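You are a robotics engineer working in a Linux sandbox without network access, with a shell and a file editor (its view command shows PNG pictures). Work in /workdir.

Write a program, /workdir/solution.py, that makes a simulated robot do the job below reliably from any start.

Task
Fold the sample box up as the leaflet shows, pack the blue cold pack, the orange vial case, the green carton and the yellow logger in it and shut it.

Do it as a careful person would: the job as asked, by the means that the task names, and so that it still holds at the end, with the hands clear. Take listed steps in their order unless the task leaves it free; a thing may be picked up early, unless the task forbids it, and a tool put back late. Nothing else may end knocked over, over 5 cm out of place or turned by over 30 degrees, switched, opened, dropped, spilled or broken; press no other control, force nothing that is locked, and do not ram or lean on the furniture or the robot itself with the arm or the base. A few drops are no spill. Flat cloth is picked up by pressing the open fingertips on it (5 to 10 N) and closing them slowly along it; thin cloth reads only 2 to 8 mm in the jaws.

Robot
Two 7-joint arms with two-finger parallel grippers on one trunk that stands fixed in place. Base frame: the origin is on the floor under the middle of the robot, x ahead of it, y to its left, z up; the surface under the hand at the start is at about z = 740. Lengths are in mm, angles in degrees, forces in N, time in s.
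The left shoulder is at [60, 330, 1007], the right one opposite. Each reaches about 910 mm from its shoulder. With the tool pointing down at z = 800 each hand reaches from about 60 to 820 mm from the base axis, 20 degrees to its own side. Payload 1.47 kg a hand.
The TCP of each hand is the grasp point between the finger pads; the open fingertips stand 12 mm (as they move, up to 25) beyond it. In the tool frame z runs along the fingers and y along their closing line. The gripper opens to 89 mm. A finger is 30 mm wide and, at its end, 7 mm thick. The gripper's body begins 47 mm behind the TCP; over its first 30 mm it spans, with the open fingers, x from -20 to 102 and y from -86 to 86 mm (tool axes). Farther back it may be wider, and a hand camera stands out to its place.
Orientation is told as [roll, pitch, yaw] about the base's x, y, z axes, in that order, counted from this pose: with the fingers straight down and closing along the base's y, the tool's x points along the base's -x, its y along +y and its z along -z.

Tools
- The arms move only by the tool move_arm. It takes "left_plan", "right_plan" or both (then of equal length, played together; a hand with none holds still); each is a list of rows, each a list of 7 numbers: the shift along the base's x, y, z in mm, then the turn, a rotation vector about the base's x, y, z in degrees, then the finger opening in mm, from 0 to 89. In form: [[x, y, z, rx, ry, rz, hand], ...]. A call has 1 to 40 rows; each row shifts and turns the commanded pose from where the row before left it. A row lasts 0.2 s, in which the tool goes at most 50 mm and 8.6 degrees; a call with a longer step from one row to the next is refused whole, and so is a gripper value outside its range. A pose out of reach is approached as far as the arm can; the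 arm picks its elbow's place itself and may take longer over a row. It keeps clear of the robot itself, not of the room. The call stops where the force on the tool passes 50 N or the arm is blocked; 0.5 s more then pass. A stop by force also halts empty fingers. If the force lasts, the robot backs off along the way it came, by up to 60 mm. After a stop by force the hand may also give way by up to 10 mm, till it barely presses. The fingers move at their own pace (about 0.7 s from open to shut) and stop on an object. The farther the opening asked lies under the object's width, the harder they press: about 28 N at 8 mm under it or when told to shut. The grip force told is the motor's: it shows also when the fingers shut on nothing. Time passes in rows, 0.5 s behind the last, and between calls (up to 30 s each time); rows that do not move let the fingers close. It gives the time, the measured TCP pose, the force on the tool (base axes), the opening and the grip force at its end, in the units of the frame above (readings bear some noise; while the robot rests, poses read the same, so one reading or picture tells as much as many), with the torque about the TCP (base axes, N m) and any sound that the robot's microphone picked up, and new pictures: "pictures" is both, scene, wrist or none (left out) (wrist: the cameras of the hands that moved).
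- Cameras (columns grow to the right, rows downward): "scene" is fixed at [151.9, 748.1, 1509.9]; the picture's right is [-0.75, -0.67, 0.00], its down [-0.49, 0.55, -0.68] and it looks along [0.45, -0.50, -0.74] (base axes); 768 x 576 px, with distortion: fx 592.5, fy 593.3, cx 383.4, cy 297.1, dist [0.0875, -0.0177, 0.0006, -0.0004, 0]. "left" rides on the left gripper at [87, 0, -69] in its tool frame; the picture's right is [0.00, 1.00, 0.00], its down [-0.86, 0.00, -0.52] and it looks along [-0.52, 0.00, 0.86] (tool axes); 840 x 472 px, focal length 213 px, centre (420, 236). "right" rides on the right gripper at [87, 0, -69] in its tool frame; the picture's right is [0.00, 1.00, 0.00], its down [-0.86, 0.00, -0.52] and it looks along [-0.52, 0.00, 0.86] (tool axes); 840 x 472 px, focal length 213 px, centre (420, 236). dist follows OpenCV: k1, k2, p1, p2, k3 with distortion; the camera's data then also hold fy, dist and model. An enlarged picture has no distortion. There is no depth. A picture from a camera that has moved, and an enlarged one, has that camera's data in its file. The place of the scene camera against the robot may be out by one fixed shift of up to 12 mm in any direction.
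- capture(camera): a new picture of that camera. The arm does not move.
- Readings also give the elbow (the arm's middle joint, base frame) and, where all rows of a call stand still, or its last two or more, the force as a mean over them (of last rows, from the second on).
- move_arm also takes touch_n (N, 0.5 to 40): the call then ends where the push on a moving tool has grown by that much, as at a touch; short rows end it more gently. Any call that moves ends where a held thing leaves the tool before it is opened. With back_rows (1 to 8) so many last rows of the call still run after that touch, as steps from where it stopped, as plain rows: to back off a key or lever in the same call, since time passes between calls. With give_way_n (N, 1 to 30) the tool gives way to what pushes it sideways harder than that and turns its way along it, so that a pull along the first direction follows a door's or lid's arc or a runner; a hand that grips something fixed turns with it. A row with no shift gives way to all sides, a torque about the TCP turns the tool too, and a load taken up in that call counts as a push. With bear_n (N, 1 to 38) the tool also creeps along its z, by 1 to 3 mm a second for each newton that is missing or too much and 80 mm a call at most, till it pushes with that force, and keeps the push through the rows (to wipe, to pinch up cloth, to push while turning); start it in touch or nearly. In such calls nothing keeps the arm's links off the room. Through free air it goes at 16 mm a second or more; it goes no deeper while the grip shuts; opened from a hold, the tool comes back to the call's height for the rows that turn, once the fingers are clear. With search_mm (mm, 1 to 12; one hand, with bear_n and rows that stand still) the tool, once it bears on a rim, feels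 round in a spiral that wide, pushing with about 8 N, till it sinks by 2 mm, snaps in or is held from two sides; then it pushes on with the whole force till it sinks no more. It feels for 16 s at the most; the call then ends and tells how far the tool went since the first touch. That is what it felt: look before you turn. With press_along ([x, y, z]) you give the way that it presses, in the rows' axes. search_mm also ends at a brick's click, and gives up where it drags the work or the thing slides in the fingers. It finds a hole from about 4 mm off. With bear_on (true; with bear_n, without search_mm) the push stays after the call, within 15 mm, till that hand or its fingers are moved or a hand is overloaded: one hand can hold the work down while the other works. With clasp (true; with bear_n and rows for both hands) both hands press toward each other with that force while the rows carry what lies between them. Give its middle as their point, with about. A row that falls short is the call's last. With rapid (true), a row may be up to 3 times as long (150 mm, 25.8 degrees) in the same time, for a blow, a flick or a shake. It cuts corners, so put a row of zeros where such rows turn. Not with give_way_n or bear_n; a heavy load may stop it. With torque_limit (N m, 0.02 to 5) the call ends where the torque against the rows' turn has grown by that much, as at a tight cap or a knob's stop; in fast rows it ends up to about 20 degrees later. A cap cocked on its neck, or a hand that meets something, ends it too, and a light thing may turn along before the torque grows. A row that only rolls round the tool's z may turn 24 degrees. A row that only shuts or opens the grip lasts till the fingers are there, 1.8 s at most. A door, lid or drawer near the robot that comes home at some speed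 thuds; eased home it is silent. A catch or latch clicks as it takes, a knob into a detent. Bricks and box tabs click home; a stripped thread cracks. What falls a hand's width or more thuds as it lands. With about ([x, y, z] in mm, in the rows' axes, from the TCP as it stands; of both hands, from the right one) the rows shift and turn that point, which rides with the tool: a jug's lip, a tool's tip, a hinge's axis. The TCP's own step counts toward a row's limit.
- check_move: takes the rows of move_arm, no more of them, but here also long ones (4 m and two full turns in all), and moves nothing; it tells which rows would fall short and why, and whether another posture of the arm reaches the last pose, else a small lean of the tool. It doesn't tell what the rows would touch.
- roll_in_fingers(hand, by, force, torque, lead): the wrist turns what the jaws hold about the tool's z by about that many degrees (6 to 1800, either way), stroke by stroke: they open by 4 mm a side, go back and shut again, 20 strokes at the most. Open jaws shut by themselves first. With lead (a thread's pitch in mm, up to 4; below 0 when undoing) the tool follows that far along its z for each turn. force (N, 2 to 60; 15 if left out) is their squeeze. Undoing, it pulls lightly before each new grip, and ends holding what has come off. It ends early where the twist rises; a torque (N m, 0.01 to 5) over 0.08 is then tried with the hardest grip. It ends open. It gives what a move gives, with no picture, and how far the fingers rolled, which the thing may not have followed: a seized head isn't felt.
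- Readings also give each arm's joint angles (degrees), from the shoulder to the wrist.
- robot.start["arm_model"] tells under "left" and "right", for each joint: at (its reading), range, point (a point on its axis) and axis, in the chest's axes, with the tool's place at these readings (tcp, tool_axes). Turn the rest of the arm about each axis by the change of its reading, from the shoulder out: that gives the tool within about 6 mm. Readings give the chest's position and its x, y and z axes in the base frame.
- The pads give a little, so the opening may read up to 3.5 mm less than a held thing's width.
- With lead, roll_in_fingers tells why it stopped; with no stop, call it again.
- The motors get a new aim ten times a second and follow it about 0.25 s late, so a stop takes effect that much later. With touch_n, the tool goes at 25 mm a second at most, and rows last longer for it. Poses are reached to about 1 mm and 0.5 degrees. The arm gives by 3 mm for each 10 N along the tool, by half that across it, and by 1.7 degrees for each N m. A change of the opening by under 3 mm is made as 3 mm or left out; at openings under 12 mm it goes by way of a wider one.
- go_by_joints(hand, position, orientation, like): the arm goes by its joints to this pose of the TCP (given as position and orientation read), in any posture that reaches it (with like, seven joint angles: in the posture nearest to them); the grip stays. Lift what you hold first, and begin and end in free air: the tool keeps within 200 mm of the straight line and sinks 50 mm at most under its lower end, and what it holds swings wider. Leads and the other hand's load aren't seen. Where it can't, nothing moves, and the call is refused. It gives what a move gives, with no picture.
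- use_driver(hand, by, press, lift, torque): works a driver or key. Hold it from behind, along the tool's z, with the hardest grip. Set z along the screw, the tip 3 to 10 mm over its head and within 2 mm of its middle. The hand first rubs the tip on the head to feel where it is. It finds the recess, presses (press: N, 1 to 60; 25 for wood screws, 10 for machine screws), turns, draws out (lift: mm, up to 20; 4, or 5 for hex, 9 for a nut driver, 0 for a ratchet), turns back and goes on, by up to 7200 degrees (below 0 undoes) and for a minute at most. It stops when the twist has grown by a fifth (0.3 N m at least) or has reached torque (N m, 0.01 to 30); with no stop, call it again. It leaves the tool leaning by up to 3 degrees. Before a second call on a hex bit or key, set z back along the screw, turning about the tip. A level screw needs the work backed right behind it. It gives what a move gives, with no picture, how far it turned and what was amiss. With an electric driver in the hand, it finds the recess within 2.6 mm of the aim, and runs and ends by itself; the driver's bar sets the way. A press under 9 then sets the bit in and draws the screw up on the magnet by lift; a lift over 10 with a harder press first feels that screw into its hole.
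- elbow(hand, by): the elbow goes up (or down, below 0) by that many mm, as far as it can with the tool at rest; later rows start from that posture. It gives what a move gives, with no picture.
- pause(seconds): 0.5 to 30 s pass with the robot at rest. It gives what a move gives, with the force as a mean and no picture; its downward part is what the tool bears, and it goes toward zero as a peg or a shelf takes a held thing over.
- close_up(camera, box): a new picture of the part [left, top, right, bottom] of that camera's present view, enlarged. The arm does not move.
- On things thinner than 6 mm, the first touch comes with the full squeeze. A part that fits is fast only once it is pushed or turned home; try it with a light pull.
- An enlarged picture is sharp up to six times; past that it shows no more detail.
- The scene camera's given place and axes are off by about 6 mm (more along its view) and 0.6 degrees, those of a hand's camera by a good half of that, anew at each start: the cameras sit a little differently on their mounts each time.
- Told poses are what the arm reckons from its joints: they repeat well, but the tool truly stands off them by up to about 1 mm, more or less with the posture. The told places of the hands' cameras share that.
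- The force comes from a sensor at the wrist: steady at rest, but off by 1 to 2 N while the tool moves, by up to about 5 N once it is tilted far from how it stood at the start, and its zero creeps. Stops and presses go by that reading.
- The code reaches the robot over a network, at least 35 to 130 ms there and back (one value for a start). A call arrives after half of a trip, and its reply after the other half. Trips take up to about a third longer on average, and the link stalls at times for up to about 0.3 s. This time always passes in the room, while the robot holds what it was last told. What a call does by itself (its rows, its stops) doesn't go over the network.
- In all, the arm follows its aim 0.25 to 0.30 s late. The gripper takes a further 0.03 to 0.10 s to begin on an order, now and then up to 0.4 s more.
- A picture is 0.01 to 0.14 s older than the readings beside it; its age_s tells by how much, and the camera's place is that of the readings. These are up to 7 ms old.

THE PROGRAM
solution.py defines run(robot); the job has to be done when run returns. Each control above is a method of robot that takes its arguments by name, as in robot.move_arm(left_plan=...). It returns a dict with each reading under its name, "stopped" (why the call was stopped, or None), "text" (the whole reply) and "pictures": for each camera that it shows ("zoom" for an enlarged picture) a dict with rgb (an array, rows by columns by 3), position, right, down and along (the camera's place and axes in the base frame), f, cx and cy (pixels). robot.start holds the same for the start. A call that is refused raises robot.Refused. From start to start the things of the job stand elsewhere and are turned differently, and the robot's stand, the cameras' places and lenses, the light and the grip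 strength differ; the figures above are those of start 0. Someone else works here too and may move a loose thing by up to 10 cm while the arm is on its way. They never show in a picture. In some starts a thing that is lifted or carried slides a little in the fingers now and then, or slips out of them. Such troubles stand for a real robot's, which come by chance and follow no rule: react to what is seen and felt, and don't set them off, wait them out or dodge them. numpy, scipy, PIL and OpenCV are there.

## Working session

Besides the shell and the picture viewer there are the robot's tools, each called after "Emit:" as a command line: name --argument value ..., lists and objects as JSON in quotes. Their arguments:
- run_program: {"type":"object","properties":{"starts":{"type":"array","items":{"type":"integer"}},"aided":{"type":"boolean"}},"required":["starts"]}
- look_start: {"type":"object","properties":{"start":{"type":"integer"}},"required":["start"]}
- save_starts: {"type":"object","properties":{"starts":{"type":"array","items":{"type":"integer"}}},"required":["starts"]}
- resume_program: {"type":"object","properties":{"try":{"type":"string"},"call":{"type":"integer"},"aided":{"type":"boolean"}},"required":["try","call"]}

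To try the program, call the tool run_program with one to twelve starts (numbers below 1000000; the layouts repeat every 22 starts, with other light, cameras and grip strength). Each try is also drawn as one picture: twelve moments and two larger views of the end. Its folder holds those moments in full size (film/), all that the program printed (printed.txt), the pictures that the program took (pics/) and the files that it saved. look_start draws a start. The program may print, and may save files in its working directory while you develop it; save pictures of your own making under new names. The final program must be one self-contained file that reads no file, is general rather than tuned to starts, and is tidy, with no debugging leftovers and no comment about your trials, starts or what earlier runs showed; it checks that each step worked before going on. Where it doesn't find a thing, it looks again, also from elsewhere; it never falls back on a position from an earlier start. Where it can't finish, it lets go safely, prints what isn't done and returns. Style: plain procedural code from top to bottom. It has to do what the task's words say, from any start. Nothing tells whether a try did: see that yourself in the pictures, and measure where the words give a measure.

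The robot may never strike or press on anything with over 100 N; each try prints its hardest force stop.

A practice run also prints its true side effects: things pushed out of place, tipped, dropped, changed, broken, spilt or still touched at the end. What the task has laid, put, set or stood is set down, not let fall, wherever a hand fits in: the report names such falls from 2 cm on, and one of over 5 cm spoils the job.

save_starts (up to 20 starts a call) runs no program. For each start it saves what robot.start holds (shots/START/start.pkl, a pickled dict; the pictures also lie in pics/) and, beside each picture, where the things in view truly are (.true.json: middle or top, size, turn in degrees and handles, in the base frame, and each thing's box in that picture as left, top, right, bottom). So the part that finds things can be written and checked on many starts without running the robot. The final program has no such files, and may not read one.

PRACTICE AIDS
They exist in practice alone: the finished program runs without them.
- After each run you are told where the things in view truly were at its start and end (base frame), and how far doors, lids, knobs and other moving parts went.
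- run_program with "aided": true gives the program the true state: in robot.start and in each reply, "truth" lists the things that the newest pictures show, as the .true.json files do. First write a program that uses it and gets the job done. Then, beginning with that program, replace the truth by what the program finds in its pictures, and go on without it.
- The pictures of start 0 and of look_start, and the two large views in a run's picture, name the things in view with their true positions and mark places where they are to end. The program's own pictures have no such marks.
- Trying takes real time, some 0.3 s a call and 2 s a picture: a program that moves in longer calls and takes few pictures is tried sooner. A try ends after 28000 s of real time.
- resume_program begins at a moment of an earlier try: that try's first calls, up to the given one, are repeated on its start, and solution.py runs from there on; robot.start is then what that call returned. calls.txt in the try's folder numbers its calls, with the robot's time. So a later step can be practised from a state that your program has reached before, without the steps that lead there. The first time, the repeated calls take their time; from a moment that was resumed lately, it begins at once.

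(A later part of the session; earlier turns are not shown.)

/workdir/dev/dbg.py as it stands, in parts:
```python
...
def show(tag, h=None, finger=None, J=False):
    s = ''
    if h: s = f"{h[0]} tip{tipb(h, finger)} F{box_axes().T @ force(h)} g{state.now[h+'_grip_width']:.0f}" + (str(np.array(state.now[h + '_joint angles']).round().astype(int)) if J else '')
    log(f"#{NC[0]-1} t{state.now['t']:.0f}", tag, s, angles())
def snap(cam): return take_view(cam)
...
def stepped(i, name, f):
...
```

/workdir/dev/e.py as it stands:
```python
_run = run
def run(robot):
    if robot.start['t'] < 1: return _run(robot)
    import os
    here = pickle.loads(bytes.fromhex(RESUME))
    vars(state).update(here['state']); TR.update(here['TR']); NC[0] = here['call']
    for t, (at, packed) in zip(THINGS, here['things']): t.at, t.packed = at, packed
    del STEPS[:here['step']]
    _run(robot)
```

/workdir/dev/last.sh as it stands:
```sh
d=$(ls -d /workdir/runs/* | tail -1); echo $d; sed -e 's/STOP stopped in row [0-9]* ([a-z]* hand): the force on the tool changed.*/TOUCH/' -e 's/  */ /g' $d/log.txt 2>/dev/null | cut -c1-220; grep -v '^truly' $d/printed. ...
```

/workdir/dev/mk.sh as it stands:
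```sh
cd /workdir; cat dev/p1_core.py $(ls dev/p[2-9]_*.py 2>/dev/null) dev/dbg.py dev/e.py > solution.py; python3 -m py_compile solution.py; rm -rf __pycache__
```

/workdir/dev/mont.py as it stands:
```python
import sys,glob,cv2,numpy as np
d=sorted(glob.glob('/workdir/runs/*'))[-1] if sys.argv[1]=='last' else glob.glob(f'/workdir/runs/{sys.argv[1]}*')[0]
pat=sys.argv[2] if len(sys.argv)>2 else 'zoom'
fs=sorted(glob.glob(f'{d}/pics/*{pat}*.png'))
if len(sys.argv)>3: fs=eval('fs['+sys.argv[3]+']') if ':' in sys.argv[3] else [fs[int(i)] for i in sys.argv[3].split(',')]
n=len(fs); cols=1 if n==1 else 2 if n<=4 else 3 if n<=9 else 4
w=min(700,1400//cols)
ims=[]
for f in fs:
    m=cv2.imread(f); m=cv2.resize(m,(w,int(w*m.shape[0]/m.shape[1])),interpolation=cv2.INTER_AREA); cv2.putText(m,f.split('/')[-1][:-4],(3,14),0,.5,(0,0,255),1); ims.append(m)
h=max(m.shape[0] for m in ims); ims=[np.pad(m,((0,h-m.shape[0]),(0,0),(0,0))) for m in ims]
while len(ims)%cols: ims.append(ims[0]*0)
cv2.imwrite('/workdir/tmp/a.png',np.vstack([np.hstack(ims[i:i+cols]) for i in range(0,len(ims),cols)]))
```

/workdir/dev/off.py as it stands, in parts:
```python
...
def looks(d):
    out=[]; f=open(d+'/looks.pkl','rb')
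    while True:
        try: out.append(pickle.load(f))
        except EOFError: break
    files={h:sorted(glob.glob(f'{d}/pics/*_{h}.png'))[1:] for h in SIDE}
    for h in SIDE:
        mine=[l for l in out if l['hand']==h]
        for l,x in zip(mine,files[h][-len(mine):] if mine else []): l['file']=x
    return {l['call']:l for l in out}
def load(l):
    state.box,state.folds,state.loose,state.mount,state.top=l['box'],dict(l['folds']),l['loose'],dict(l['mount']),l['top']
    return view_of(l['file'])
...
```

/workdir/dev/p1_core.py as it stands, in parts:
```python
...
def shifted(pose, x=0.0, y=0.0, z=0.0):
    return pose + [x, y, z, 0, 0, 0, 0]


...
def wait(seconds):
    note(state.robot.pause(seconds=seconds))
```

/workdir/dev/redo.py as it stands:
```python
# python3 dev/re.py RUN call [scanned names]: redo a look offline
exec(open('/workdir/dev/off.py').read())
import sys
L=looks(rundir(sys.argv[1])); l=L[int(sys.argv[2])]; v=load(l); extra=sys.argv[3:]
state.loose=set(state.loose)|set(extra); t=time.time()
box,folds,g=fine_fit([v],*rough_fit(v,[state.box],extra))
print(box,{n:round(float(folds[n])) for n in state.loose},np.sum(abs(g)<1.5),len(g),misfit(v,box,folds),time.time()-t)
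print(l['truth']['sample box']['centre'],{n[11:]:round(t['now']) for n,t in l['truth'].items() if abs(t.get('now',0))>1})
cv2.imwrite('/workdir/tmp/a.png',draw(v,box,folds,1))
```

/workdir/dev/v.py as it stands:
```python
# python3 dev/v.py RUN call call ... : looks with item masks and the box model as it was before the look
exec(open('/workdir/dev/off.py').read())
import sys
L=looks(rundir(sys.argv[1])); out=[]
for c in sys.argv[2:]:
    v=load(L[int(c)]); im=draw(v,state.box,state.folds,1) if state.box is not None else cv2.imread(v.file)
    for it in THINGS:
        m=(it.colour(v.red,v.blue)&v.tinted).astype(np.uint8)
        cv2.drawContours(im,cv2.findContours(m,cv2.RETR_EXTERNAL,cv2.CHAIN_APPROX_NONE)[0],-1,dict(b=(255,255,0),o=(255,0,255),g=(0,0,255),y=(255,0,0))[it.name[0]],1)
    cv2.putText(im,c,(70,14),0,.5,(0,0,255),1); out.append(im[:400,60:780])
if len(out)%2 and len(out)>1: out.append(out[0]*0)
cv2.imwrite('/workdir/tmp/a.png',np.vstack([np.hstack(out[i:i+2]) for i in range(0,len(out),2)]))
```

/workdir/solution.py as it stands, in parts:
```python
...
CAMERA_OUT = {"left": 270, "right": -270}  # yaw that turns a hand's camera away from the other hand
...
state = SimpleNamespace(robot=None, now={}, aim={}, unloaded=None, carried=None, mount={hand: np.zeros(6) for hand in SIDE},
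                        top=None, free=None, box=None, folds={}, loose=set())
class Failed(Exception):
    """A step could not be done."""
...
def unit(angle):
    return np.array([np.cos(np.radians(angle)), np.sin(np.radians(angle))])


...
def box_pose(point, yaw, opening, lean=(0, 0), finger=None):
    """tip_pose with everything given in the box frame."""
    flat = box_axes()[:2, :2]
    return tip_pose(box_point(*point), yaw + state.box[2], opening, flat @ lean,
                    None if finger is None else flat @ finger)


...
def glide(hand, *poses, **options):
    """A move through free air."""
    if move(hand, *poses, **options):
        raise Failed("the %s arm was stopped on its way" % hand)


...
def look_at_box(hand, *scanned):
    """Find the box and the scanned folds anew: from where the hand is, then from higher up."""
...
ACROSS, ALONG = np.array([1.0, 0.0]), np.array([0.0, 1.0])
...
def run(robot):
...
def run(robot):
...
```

View /workdir/tmp/a.png

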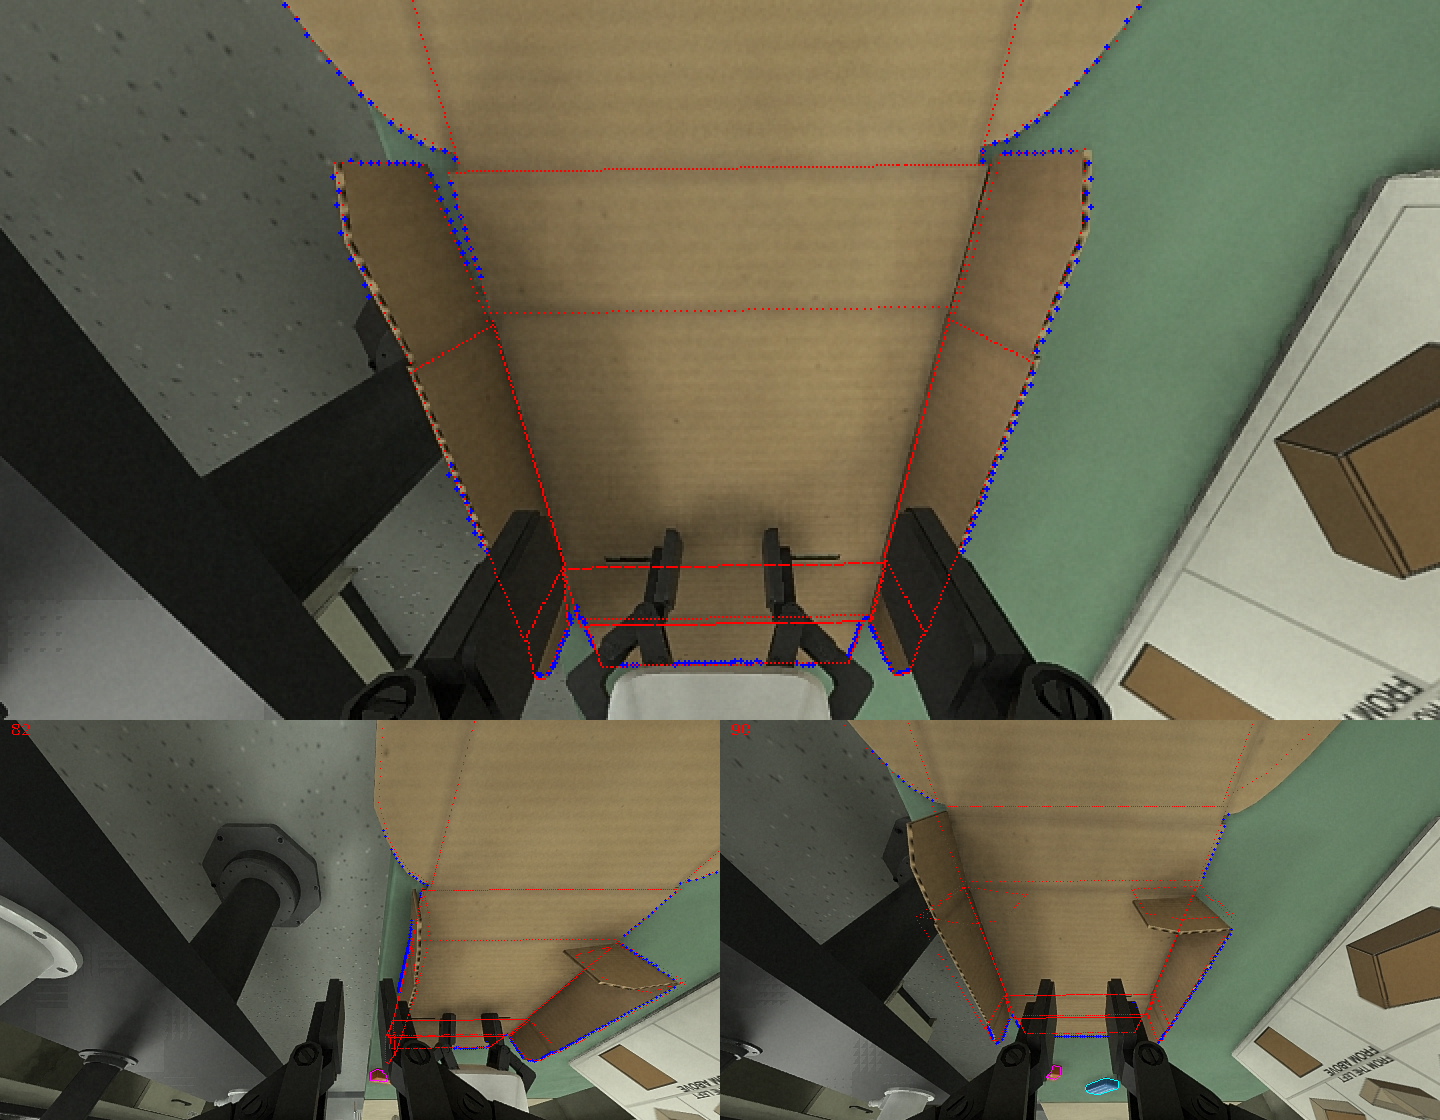

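```bash
cd /workdir; cat > dev/res.py <<'E'
# python3 dev/res.py RUN STEP [LOOKCALL]: build a solution.py that resumes at that step (or, at a look, runs experiment() of dev/x.py, then the steps after STEP)
import sys,glob,pickle,subprocess,zlib
d=sorted(glob.glob(f'/workdir/runs/{sys.argv[1]}*'))[-1]; f=open(d+'/states.pkl','rb')
while True:
    h=pickle.load(f)
    if h['step']==int(sys.argv[2]): break
extra=''
if len(sys.argv)>3:
    f=open(d+'/looks.pkl','rb')
    while True:
        l=pickle.load(f)
        if l['call']==int(sys.argv[3]): break
    h['state'].update({k:l[k] for k in('box','folds','loose','mount')}); h['call']=l['call']; h['TR'].update(l['truth'])
    extra=open('/workdir/dev/x.py').read()+f"\nSTEPS[{h['step']}] = ('experiment', stepped({h['step']}, 'experiment', experiment))\n"
subprocess.run(['sh','/workdir/dev/mk.sh'])
s=open('/workdir/solution.py').read().replace("bytes.fromhex(RESUME)","__import__('zlib').decompress(bytes.fromhex(%r))"%zlib.compress(pickle.dumps(h)).hex())
open('/workdir/solution.py','w').write(s+extra); print(d.split('/')[-1],'call',h['call'])
E
cat > dev/x.py <<'E'
def experiment():
    hand, sign, end = 'left', -1, 1
    state.aim[hand][6] = 20
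    look_at_box(hand)
    def pose(u, v, opening, z=14.0):
        return box_pose((sign * u, end * v, z), CAMERA_OUT[hand], opening, 15 * end * ALONG, -sign * ACROSS)
    way = []
    for fold in np.linspace(0, 120, 11):
        cos, sin = unit(fold)
        u = 102.5 - 34 * sin + np.interp(fold, [0, 70, 110], [14, 7, -3])
        way.append(pose(u, 78 + 34 * cos + 15 * sin, max(20, 5 * np.ceil((126 - u) / 5))))
    glide(hand, pose(140, 112, 20, 65), pose(140, 112, 20)); show('down', hand, ACROSS, True)
    for k, p in enumerate(way):
        glide(hand, p, loaded=True); snap(hand); show('sweep %d' % k, hand, ACROSS)
    raise Failed('end')
E
python3 dev/res.py 037 4 82
```

```text
037_start2 call 82
```

Emit:
resume_program --try "037_start2" --call 82 --aided true

```text
start 2: the program ran to its end; ended at 231 s after 29 calls; force stops 0; side effects: none; picture: runs/038_start2/film.png
truly, at the start (base frame, mm): sample box middle [575.0, 99.0, 741.0], turned 14.0 degrees; blue cold pack middle [610.0, -240.0, 750.0], turned -127.0 degrees; sample box inside top [575.0, 101.0, 743.0], turned 14.0 degrees; orange vial case middle [466.0, -117.0, 751.0], turned 153.0 degrees; green carton middle [722.0, -162.0, 751.0], turned -172.0 degrees; yellow logger middle [777.0, -251.0, 749.0], turned -8.0 degrees; sample box left back ear middle [425.0, 173.0, 741.0], turned to 0.0 degrees (shut 90.0, open 0.0); sample box left side middle [451.0, 69.0, 741.0], turned to 0.0 degrees (shut 90.0, open 0.0); sample box back wall middle [550.0, 204.0, 741.0], turned to -0.0 degrees (shut 90.0, open 0.0); sample box left lid wing middle [410.0, 280.0, 741.0], turned to 0.0 degrees (shut 90.0, open 0.0); sample box lid middle [525.0, 304.0, 741.0],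 turned to -0.0 degrees (shut 90.0, open 0.0); sample box left front ear middle [477.0, -36.0, 741.0], turned to -0.0 degrees (shut 90.0, open 0.0); sample box front wall middle [601.0, -6.0, 741.0], turned to -0.0 degrees (shut 90.0, open 0.0); sample box wall top middle [609.0, -35.0, 741.0], turned to -0.0 degrees (shut 90.0, open 0.0); sample box right back ear middle [674.0, 234.0, 741.0], turned to 0.0 degrees (shut 90.0, open 0.0); sample box lid flap middle [501.0, 400.0, 741.0], turned to 0.0 degrees (shut 90.0, open 0.0)
truly, at the end (base frame, mm): sample box middle [553.0, 225.0, 742.0], turned -2.0 degrees; blue cold pack middle [610.0, -240.0, 750.0], turned -127.0 degrees; sample box inside top [553.0, 227.0, 743.0], turned -2.0 degrees; orange vial case middle [466.0, -117.0, 751.0], turned 153.0 degrees; yellow logger middle [736.0, -258.0, 749.0], turned -14.0 degrees; sample box left back ear middle [459.0, 336.0, 768.0], turned to 11.9 degrees (shut 90.0, open 0.0); sample box left side middle [449.0, 230.0, 768.0], turned to 85.0 degrees (shut 90.0, open 0.0); sample box front wall middle [548.0, 117.0, 742.0], turned to 0.7 degrees (shut 90.0, open 0.0); sample box right side middle [657.0, 221.0, 768.0], turned to 82.6 degrees (shut 90.0, open 0.0); sample box left front ear middle [441.0, 122.0, 768.0], turned to -6.7 degrees (shut 90.0, open 0.0); sample box right front ear middle [654.0, 114.0, 768.0], turned to -1.2 degrees (shut 90.0, open 0.0); sample box wall top middle [547.0, 87.0, 742.0], turned to 0.9 degrees (shut 90.0, open 0.0); sample box right back ear middle [631.0, 300.0, 772.0], turned to 90.8 degrees (shut 90.0, open 0.0); sample box inner wall middle [546.0, 58.0, 743.0], turned to -0.0 degrees (shut 90.0, open 0.0); sample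 box back wall middle [557.0, 334.0, 742.0], turned to 0.0 degrees (shut 90.0, open 0.0); sample box left lid wing middle [444.0, 445.0, 742.0], turned to 0.1 degrees (shut 90.0, open 0.0)
truly, parts that move: sample box left back ear turns from 90 (shut) to 0 (open) degrees: 0 at the start, -17.9 to 28.8 on the way, 11.9 at the end; sample box left side turns from 90 (shut) to 0 (open) degrees: 0 at the start, 0 to 142.6 on the way, 85 at the end; sample box back wall turns from 90 (shut) to 0 (open) degrees: -0 at the start, -11.7 to 0.3 on the way, 0 at the end; sample box left lid wing turns from 90 (shut) to 0 (open) degrees: 0 at the start, 0 to 0.1 on the way, 0.1 at the end; sample box lid turns from 90 (shut) to 0 (open) degrees: -0 at the start, -0 to -0 on the way, -0 at the end; sample box left front ear turns from 90 (shut) to 0 (open) degrees: -0 at the start, -18 to -0 on the way, -6.7 at the end; sample box front wall turns from 90 (shut) to 0 (open) degrees: -0 at the start, -0 to 2.3 on the way, 0.7 at the end; sample box wall top turns from 90 (shut) to 0 (open) degrees: -0 at the start, -0 to 0.9 on the way, 0.9 at the end
Stopped: end. Not done: experiment; fold the front wall over; fold the lid's wings and flap; raise the back wall; pack the things; shut the lid.
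```

```bash
cd /workdir; sh dev/last.sh; python3 dev/mont.py last left -9:
```

```text
/workdir/runs/038_start2
 look#83 l ok n202/232 a[0 0] err[-2.5 -0.3 0.3] FfE-4/-1 FS84/82 NbE-5/-7 NfE-7/-7 NS76/85
#84 t210 down l tip[-139.7 112.1 14.5] F[-0.2 -0.1 0. ] g20[-11 0 2 154 29 32 56] NbE-7 NfE-7 NS85 FbE91 FfE-1 FS82
#86 t211 sweep 0 l tip[-116.6 111.7 13.9] F[-0.7 0.3 -0.3] g20 NfE-7 NS87 FbE91 FfE-1 FS82
#88 t212 sweep 1 l tip[-108.1 114.1 14.4] F[-1.4 0.2 0.5] g20 NbE11 NfE-7 NS90 FbE91 FfE-1 FS82
#90 t214 sweep 2 l tip[-100.2 114.9 14.1] F[-1.8 -0.1 -0.5] g30 NbE21 NfE-7 NS95 FbE91 FfE-1 FS82
#92 t215 sweep 3 l tip[-93.5 114.6 14.1] F[-3.5 2.3 -0.3] g34 NbE23 NfE-7 NS96 FbE91 FfE-1 FS82
#94 t216 sweep 4 l tip[-87.6 114. 14. ] F[-5.1 4.4 -0.3] g40 b-3 f1 NbE24 NfE-7 NS100 FbE91 FfE-1 FS82
#96 t217 sweep 5 l tip[-81.9 112.4 14.4] F[-5.4 8.2 0.4] g45 b-6 f1 NbE26 NfE-7 NS104 FbE91 FfE-1 FS82
#98 t219 sweep 6 l tip[-77. 107.9 15.2] F[-5.8 9.5 1. ] g51 b-8 f2 NbE28 NfE-7 NS108 FbE91 FfE-1 FS82
#100 t220 sweep 7 l tip[-72.4 103.5 15.7] F[-7.5 11.9 2. ] g55 b-9 f2 NbE28 NfE-7 NS109 FbE91 FfE-1 FS82
#102 t222 sweep 8 l tip[-69.1 95.8 16.4] F[-6.7 10.7 3.6] g61 b-9 f2 NbE28 NfE-7 NS109 FbE91 FfE-1 FS82
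#104 t223 sweep 9 l tip[-67.9 93. 16.2] F[-9.6 18. 4.3] g61 b-11 f2 NbE29 NfE-7 NS112 FbE91 FfE-1 FS84 top1
#106 t224 sweep 10 l tip[-69.8 85.9 17.4] F[-10.2 19.7 4.8] g61 b-12 f2 NbE29 NfE-7 NS113 FbE91 FfE-1 FS85 top1
FAILED experiment:1160 end
 STOP 110 stopped in row 3 (right hand): the held thing left the tool; the commanded pose is now the measured one
Stopped: end. Not done: experiment; fold the front wall over; fold the lid's wings and flap; raise the back wall; pack the things; shut the lid.
```

View /workdir/tmp/a.png

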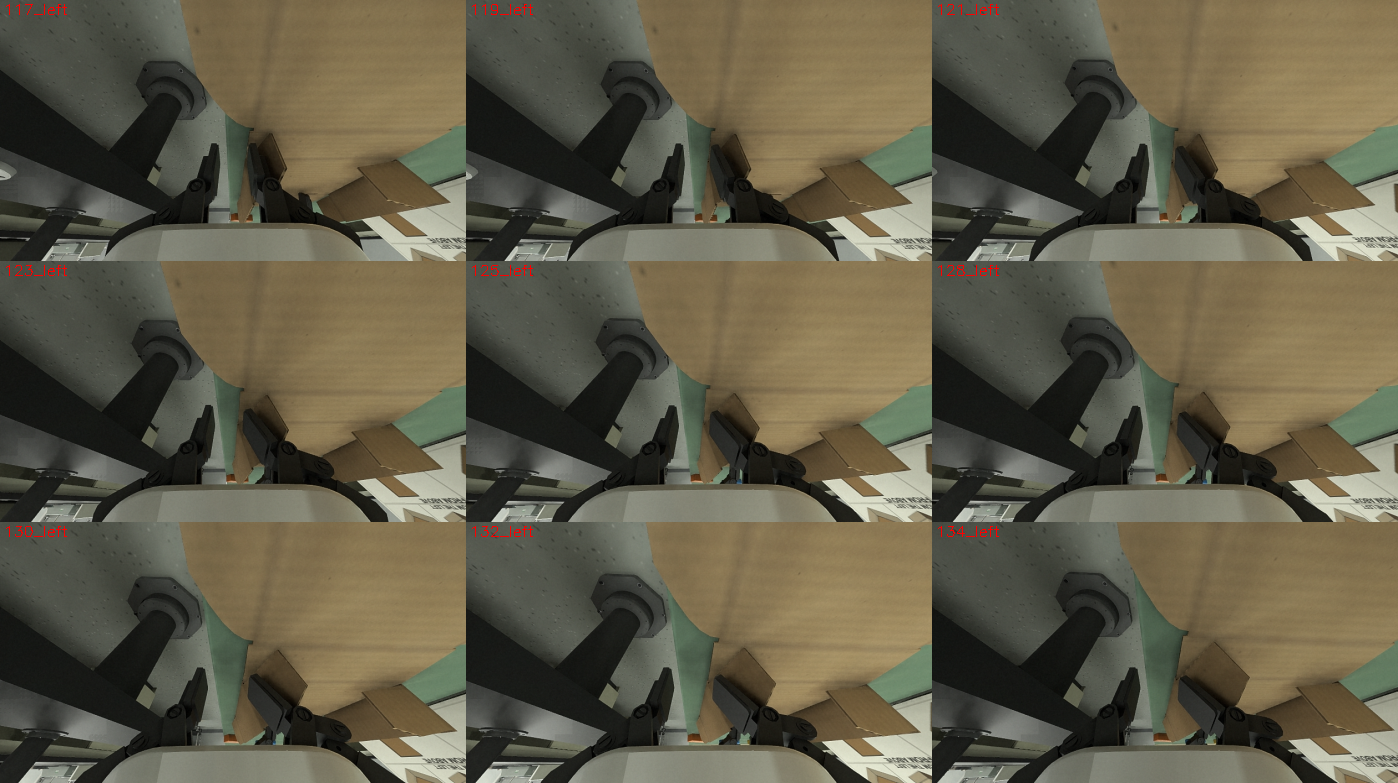

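```bash
cd /workdir; cat > dev/x.py <<'E'
def experiment():
    hand, sign, end = 'left', -1, 1
    state.aim[hand][6] = 20
    look_at_box(hand)
    def pose(u, v, opening, z=10.0):
        return box_pose((sign * u, end * v, z), CAMERA_OUT[hand], opening, 15 * end * ALONG, -sign * ACROSS)
    way = []
    for fold in np.linspace(0, 120, 11):
        cos, sin = unit(fold)
        u = 102.5 - 44 * sin + np.interp(fold, [0, 70, 110], [14, 7, -3])
        way.append(pose(u, 93 + 44 * cos, max(20, 5 * np.ceil((126 - u) / 5))))
    glide(hand, pose(140, 137, 20, 65), pose(140, 137, 20)); show('down', hand, ACROSS, True)
    squeeze = [pose(103 - opening, v, opening) for opening, v in ((32, 58), (24, 52), (20, 50))]
    for k, p in enumerate(way + squeeze):
        glide(hand, p, loaded=True); snap(hand); show('sweep %d' % k, hand, ACROSS)
    wait(3)
    clear = pose(70, 98, 60)
    glide(hand, way[-1], way[-3], clear, shifted(clear, z=80), loaded=True); snap(hand); show('done')
    raise Failed('end')
E
python3 dev/res.py 037 4 82
```

```text
037_start2 call 82
```

Emit:
resume_program --try "037_start2" --call 82 --aided true

```text
start 2: the program ran to its end; ended at 240 s after 38 calls; force stops 0; side effects: none; picture: runs/039_start2/film.png
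truly, at the start (base frame, mm): sample box middle [575.0, 99.0, 741.0], turned 14.0 degrees; blue cold pack middle [610.0, -240.0, 750.0], turned -127.0 degrees; sample box inside top [575.0, 101.0, 743.0], turned 14.0 degrees; orange vial case middle [466.0, -117.0, 751.0], turned 153.0 degrees; green carton middle [722.0, -162.0, 751.0], turned -172.0 degrees; yellow logger middle [777.0, -251.0, 749.0], turned -8.0 degrees; sample box left back ear middle [425.0, 173.0, 741.0], turned to 0.0 degrees (shut 90.0, open 0.0); sample box left side middle [451.0, 69.0, 741.0], turned to 0.0 degrees (shut 90.0, open 0.0); sample box back wall middle [550.0, 204.0, 741.0], turned to -0.0 degrees (shut 90.0, open 0.0); sample box left lid wing middle [410.0, 280.0, 741.0], turned to 0.0 degrees (shut 90.0, open 0.0); sample box lid middle [525.0, 304.0, 741.0], turned to -0.0 degrees (shut 90.0, open 0.0); sample box left front ear middle [477.0, -36.0, 741.0], turned to -0.0 degrees (shut 90.0, open 0.0); sample box front wall middle [601.0, -6.0, 741.0], turned to -0.0 degrees (shut 90.0, open 0.0); sample box wall top middle [609.0, -35.0, 741.0], turned to -0.0 degrees (shut 90.0, open 0.0); sample box right back ear middle [674.0, 234.0, 741.0], turned to 0.0 degrees (shut 90.0, open 0.0); sample box lid flap middle [501.0, 400.0, 741.0], turned to 0.0 degrees (shut 90.0, open 0.0)
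truly, at the end (base frame, mm): sample box middle [544.0, 227.0, 742.0], turned 0.0 degrees; blue cold pack middle [610.0, -240.0, 750.0], turned -127.0 degrees; sample box inside top [544.0, 228.0, 743.0], turned 0.0 degrees; orange vial case middle [466.0, -117.0, 751.0], turned 153.0 degrees; yellow logger middle [736.0, -258.0, 749.0], turned -14.0 degrees; sample box left back ear middle [470.0, 303.0, 770.0], turned to 93.4 degrees (shut 90.0, open 0.0); sample box left side middle [440.0, 227.0, 768.0], turned to 85.0 degrees (shut 90.0, open 0.0); sample box right side middle [649.0, 226.0, 768.0], turned to 82.0 degrees (shut 90.0, open 0.0); sample box front wall middle [544.0, 118.0, 742.0], turned to 0.0 degrees (shut 90.0, open 0.0); sample box right front ear middle [650.0, 119.0, 768.0], turned to -1.2 degrees (shut 90.0, open 0.0); sample box left front ear middle [437.0, 120.0, 768.0], turned to -6.7 degrees (shut 90.0, open 0.0); sample box wall top middle [544.0, 88.0, 742.0], turned to -0.0 degrees (shut 90.0, open 0.0); sample box back wall middle [544.0, 335.0, 742.0], turned to 0.0 degrees (shut 90.0, open 0.0); sample box right back ear middle [620.0, 304.0, 772.0], turned to 90.9 degrees (shut 90.0, open 0.0); sample box left lid wing middle [427.0, 442.0, 742.0], turned to 0.0 degrees (shut 90.0, open 0.0); sample box inner wall middle [544.0, 59.0, 742.0], turned to -0.0 degrees (shut 90.0, open 0.0)
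truly, parts that move: sample box left back ear turns from 90 (shut) to 0 (open) degrees: 0 at the start, -6.7 to 160.3 on the way, 93.4 at the end; sample box left side turns from 90 (shut) to 0 (open) degrees: 0 at the start, 0 to 87.9 on the way, 85 at the end; sample box back wall turns from 90 (shut) to 0 (open) degrees: -0 at the start, -0 to -0 on the way, 0 at the end; sample box left lid wing turns from 90 (shut) to 0 (open) degrees: 0 at the start, 0 to 0 on the way, 0 at the end; sample box lid turns from 90 (shut) to 0 (open) degrees: -0 at the start, -0 to -0 on the way, -0 at the end; sample box left front ear turns from 90 (shut) to 0 (open) degrees: -0 at the start, -6.7 to -0 on the way, -6.7 at the end; sample box front wall turns from 90 (shut) to 0 (open) degrees: -0 at the start, -0 to -0 on the way, 0 at the end; sample box wall top turns from 90 (shut) to 0 (open) degrees: -0 at the start, -0 to -0 on the way, -0 at the end
Stopped: end. Not done: experiment; fold the front wall over; fold the lid's wings and flap; raise the back wall; pack the things; shut the lid.
```

```bash
cd /workdir; sh dev/last.sh
```

```text
/workdir/runs/039_start2
 look#83 l ok n202/229 a[0 0] err[-2.7 -0.3 0.3] FfE-4/-1 FS84/82 NbE-5/-7 NfE-7/-7 NS76/85
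#84 t210 down l tip[-139.6 137.1 9.9] F[-0.4 -0.2 -0.2] g20[-13 2 0 152 28 32 53] NbE-7 NfE-7 NS85 FbE91 FfE-1 FS82
#86 t211 sweep 0 l tip[-116. 137. 10.] F[-0.5 0. 0.1] g20 NbE2 NfE-7 NS85 FbE91 FfE-1 FS82
#88 t212 sweep 1 l tip[-105.4 135.5 10.6] F[-0.7 0.4 0.4] g20 NbE12 NfE-7 NS86 FbE91 FfE-1 FS82
#90 t214 sweep 2 l tip[-95.9 132.9 10.4] F[-0.9 0.2 -0.3] g30 NbE22 NfE-7 NS87 FbE91 FfE-1 FS82
#92 t215 sweep 3 l tip[-86.6 128.6 10.5] F[-0.5 0.7 -0.3] g40 NbE32 NfE-7 NS87 FbE91 FfE-1 FS82
#94 t216 sweep 4 l tip[-78.1 122.4 10.5] F[-0.7 0.8 0.4] g50 NbE46 NfE-7 NS86 FbE91 FfE-1 FS82
#96 t218 sweep 5 l tip[-71.9 114.9 10.2] F[-0.3 1. 0. ] g55 NbE59 NfE-7 NS86 FbE91 FfE-1 FS82
#98 t219 sweep 6 l tip[-66.6 106.9 9.9] F[-0.2 1. -0.2] g60 NbE73 NfE-7 NS86 FbE91 FfE-1 FS82
#100 t220 sweep 7 l tip[-61.3 97.4 10.4] F[-0.4 1. 0.1] g65 NbE87 NfE-7 NS85 FbE91 FfE-1 FS82
#102 t221 sweep 8 l tip[-58.9 88.6 10.5] F[-0.3 0.9 -0.1] g70 NbE98 NfE-7 NS85 FbE91 FfE-1 FS82
#104 t222 sweep 9 l tip[-57.1 78.9 10.1] F[-0.3 1.2 -0.2] g70 NbE110 NfE-7 NS85 FbE91 FfE-1 FS82
#106 t224 sweep 10 l tip[-60.2 70.9 10.5] F[0. 0.4 0.1] g65 NbE121 NfE-7 NS84 FbE91 FfE-1 FS82
#108 t225 sweep 11 l tip[-70. 57.8 10.4] F[-0.6 1. -0.7] g32 NbE142 NfE-7 NS87 FbE91 FfE-1 FS82
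#110 t226 sweep 12 l tip[-78.5 51.9 10.6] F[ 0.3 -0.2 -0.2] g24 NbE155 NfE-7 NS87 FbE91 FfE-1 FS82
#112 t228 sweep 13 l tip[-82.5 50.1 10.4] F[0.4 0.8 0.2] g19 NbE160 NfE-7 NS88 FbE91 FfE-1 FS82
#115 t233 done NbE94 NfE-7 NS85 FbE91 FfE-1 FS82
FAILED experiment:1164 end
 STOP 119 stopped in row 3 (right hand): the held thing left the tool; the commanded pose is now the measured one
Stopped: end. Not done: experiment; fold the front wall over; fold the lid's wings and flap; raise the back wall; pack the things; shut the lid.
```

```bash
cd /workdir && wc -l dev/*.py && cat dev/mk.sh
```

```text
   87 dev/dbg.py
    9 dev/e.py
   21 dev/e_lid033.py
   37 dev/geo.py
  104 dev/lib0.py
   13 dev/mont.py
   40 dev/off.py
   50 dev/old_lid.py
   31 dev/old_pack.py
  168 dev/old_steps.py
  202 dev/p1_core.py
  342 dev/p2_vision.py
  127 dev/p3_things.py
  257 dev/p4_fold.py
   84 dev/p5_lid.py
   37 dev/p6_run.py
   23 dev/rect.py
    9 dev/redo.py
   17 dev/res.py
   12 dev/v.py
   19 dev/x.py
 1689 total
cd /workdir; cat dev/p1_core.py $(ls dev/p[2-9]_*.py 2>/dev/null) dev/dbg.py dev/e.py > solution.py; python3 -m py_compile solution.py; rm -rf __pycache__
```

```bash
cd /workdir && cat dev/p1_core.py
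```

```text
"""Fold the sample box, pack its four things and shut it.

Box frame: u across the blank, v toward the lid, z up from the table; origin in the middle of the base.
A pose is (x, y, z, yaw, lean_x, lean_y, opening); the lean tells where the wrist stands off the vertical.
"""
import re
from types import SimpleNamespace

import cv2
import numpy as np
from scipy.optimize import least_squares
from scipy.spatial.transform import Rotation

DOWN = np.diag([-1.0, 1.0, -1.0])
SIDE = {"left": 1, "right": -1}
SHOULDER = {"left": np.array([60.0, 330.0]), "right": np.array([60.0, -330.0])}

CAMERA_OUT = {"left": 270, "right": -270}  # yaw that turns a hand's camera away from the other hand
PARKING = {"left": (450.0, 500.0), "right": (480.0, -150.0)}
REACH = 708.0  # mm from shoulder to wrist that the arm is asked for at most
TABLE = 740.0

state = SimpleNamespace(robot=None, now={}, aim={}, unloaded=None, carried=None, mount={hand: np.zeros(6) for hand in SIDE},
                        top=None, free=None, box=None, folds={}, loose=set())


class Failed(Exception):
    """A step could not be done."""


# ---------------------------------------------------------------- geometry

def turn(x, y, z):
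    return Rotation.from_rotvec([x, y, z], degrees=True).as_matrix()


def unit(angle):
    return np.array([np.cos(np.radians(angle)), np.sin(np.radians(angle))])


def heading(vector):
    return np.degrees(np.arctan2(vector[1], vector[0]))


def wrap(angle, period=360):
    return (angle + period / 2) % period - period / 2


def axes(pose):
    return turn(-pose[5], pose[4], 0) @ turn(0, 0, pose[3]) @ DOWN


def tip_length(opening):
    return np.interp(opening, [0, 20, 45, 60, 70, 89], [25, 25, 23, 20.5, 18, 12])


def tip_pose(point, yaw, opening, lean=(0, 0), finger=None):
    """Pose with the fingertips' middle at point, or the pad edge of the finger lying toward `finger`."""
    pose = np.array([0, 0, 0, yaw, *lean, opening], float)
    tool = axes(pose)
    across = 0 if finger is None else np.sign(tool[:2, 1] @ finger) * opening / 2
    pose[:3] = point - tool @ [0, across, tip_length(opening)]
    return pose


def box_axes():
    return turn(0, 0, state.box[2])


def box_point(u, v, z):
    return np.array([*state.box[:2], TABLE]) + box_axes() @ [u, v, z]


def box_pose(point, yaw, opening, lean=(0, 0), finger=None):
    """tip_pose with everything given in the box frame."""
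    flat = box_axes()[:2, :2]
    return tip_pose(box_point(*point), yaw + state.box[2], opening, flat @ lean,
                    None if finger is None else flat @ finger)


def shifted(pose, x=0.0, y=0.0, z=0.0):
    return pose + [x, y, z, 0, 0, 0, 0]


def opened(pose, opening):
    return np.array([*pose[:6], opening])


def at_least(pose, height):
    return shifted(pose, z=max(0.0, TABLE + height - pose[2]))


def carried_along(pose, was, now):
    """The pose that stands to the box at `now` as this one did at `was`."""
    spin = turn(0, 0, now[2] - was[2])[:2, :2]
    return np.array([*(spin @ (pose[:2] - was[:2]) + now[:2]), pose[2], pose[3] + now[2] - was[2], *(spin @ pose[4:6]), pose[6]])


def stretch(hand, pose):
    """How far the wrist stands from the shoulder."""
    return np.linalg.norm(pose[:3] - 272 * axes(pose)[:, 2] - [*SHOULDER[hand], 1007])


# ---------------------------------------------------------------- moving

def note(reply):
    state.now.update(reply)
    return reply


def measured(hand):
    """The hand's pose as read; its yaw is counted on as the wrist is wound."""
    position = np.array(state.now[hand + "_position"])
    tool = Rotation.from_euler("xyz", state.now[hand + "_orientation"], degrees=True).as_matrix()
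    lean = np.degrees(np.arccos(min(1, tool[2, 2]))) * unit(heading(tool[:2, 2]))
    yaw = heading((turn(lean[1], -lean[0], 0) @ tool)[:2, 0])
    wound = SIDE[hand] * (state.now[hand + "_joint angles"][6] + 180) + heading(position[:2] - SHOULDER[hand])
    opening = state.aim[hand][6] if hand in state.aim else round(state.now[hand + "_grip_width"])
    return np.array([*position, wound + wrap(yaw - wound), *lean, opening])


def force(hand):
    return np.array(state.now[hand + "_ft_force"])


def move(hand, *poses, step=45.0, loaded=False, still=0, **options):
    """Go through the poses; returns why the arm stopped early, if it did.

    With loaded, the way starts at the last aim, so that a push is kept up. The robot also halts
    when card that was only pressed or pushed leaves the fingers; from there the way is taken up again.
    """
    last = state.aim[hand] if loaded else measured(hand)
    rows, ahead = [], []
    for index, pose in enumerate(poses):
        change = pose - last
        swing = abs(change[3]) + np.hypot(*change[4:6])
        count = int(max(1, np.ceil(np.linalg.norm(change[:3]) / step), np.ceil(swing / 8)))
        for goal in np.linspace(last, pose, count + 1)[1:]:
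            spin = Rotation.from_matrix(axes(goal) @ axes(last).T).as_rotvec(degrees=True)
            rows.append([*map(float, goal[:3] - last[:3]), *map(float, spin), float(pose[6])])
            ahead.append(poses[index:])
            last = goal
    rows += [[0.0] * 6 + [float(last[6])]] * still
    state.aim[hand] = last
    for first in range(0, len(rows), 40):
        why = note(state.robot.move_arm(**{hand + "_plan": rows[first:first + 40]}, **options))["stopped"]
        if why:
            state.aim[hand] = measured(hand)
            row = re.search(r"row (\d+)", why)
            if row and "held thing" in why and state.carried is None:
                rest = ahead[first + int(row[1]) - 1:]
                return move(hand, *(rest[0] if rest else [last]), step=step, still=still, **options)
            return why
    return None


def touch(hand, way, newtons=2.0, step=1.5):
    """Creep along way until the tool meets something; tells whether it did."""
    return move(hand, shifted(measured(hand), *way), step=step, touch_n=newtons) is not None


def grip(hand, opening, loaded=False):
    move(hand, opened(state.aim[hand] if loaded else measured(hand), opening), loaded=loaded)


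def glide(hand, *poses, **options):
    """A move through free air."""
    if move(hand, *poses, **options):
        raise Failed("the %s arm was stopped on its way" % hand)


def rise(hand, height):
    glide(hand, at_least(measured(hand), height))


def travel(hand, pose, height=110.0):
    """Go up, over and down to the pose."""
    start = measured(hand)
    height = max(height, min(start[2], pose[2]) - TABLE)
    way = [opened(at_least(start, height), start[6])] if start[2] < TABLE + height - 1 else []
    way += [at_least(pose, height)] if pose[2] < TABLE + height - 1 else []
    glide(hand, *way, pose)


def park(hand):
    pose = measured(hand)
    travel(hand, tip_pose(np.array([*PARKING[hand], TABLE + 200]), pose[3], pose[6]), height=130)


def unfold_arm(hand, pose):
    """Bring the arm to a pose in free air, elbow up and in line with the hand."""
    bearing = heading(pose[:2] - SHOULDER[hand])
    like = [-SIDE[hand] * bearing, 20, 0, 100, 0, 60, SIDE[hand] * (pose[3] - bearing) - 180]
    orientation = Rotation.from_matrix(axes(pose) @ DOWN).as_euler("xyz", degrees=True)
    note(state.robot.go_by_joints(hand=hand, position=pose[:3].tolist(), orientation=orientation.tolist(),
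                                  like=[float(angle) for angle in like]))
    state.aim[hand] = measured(hand)


def wait(seconds):
    note(state.robot.pause(seconds=seconds))
```

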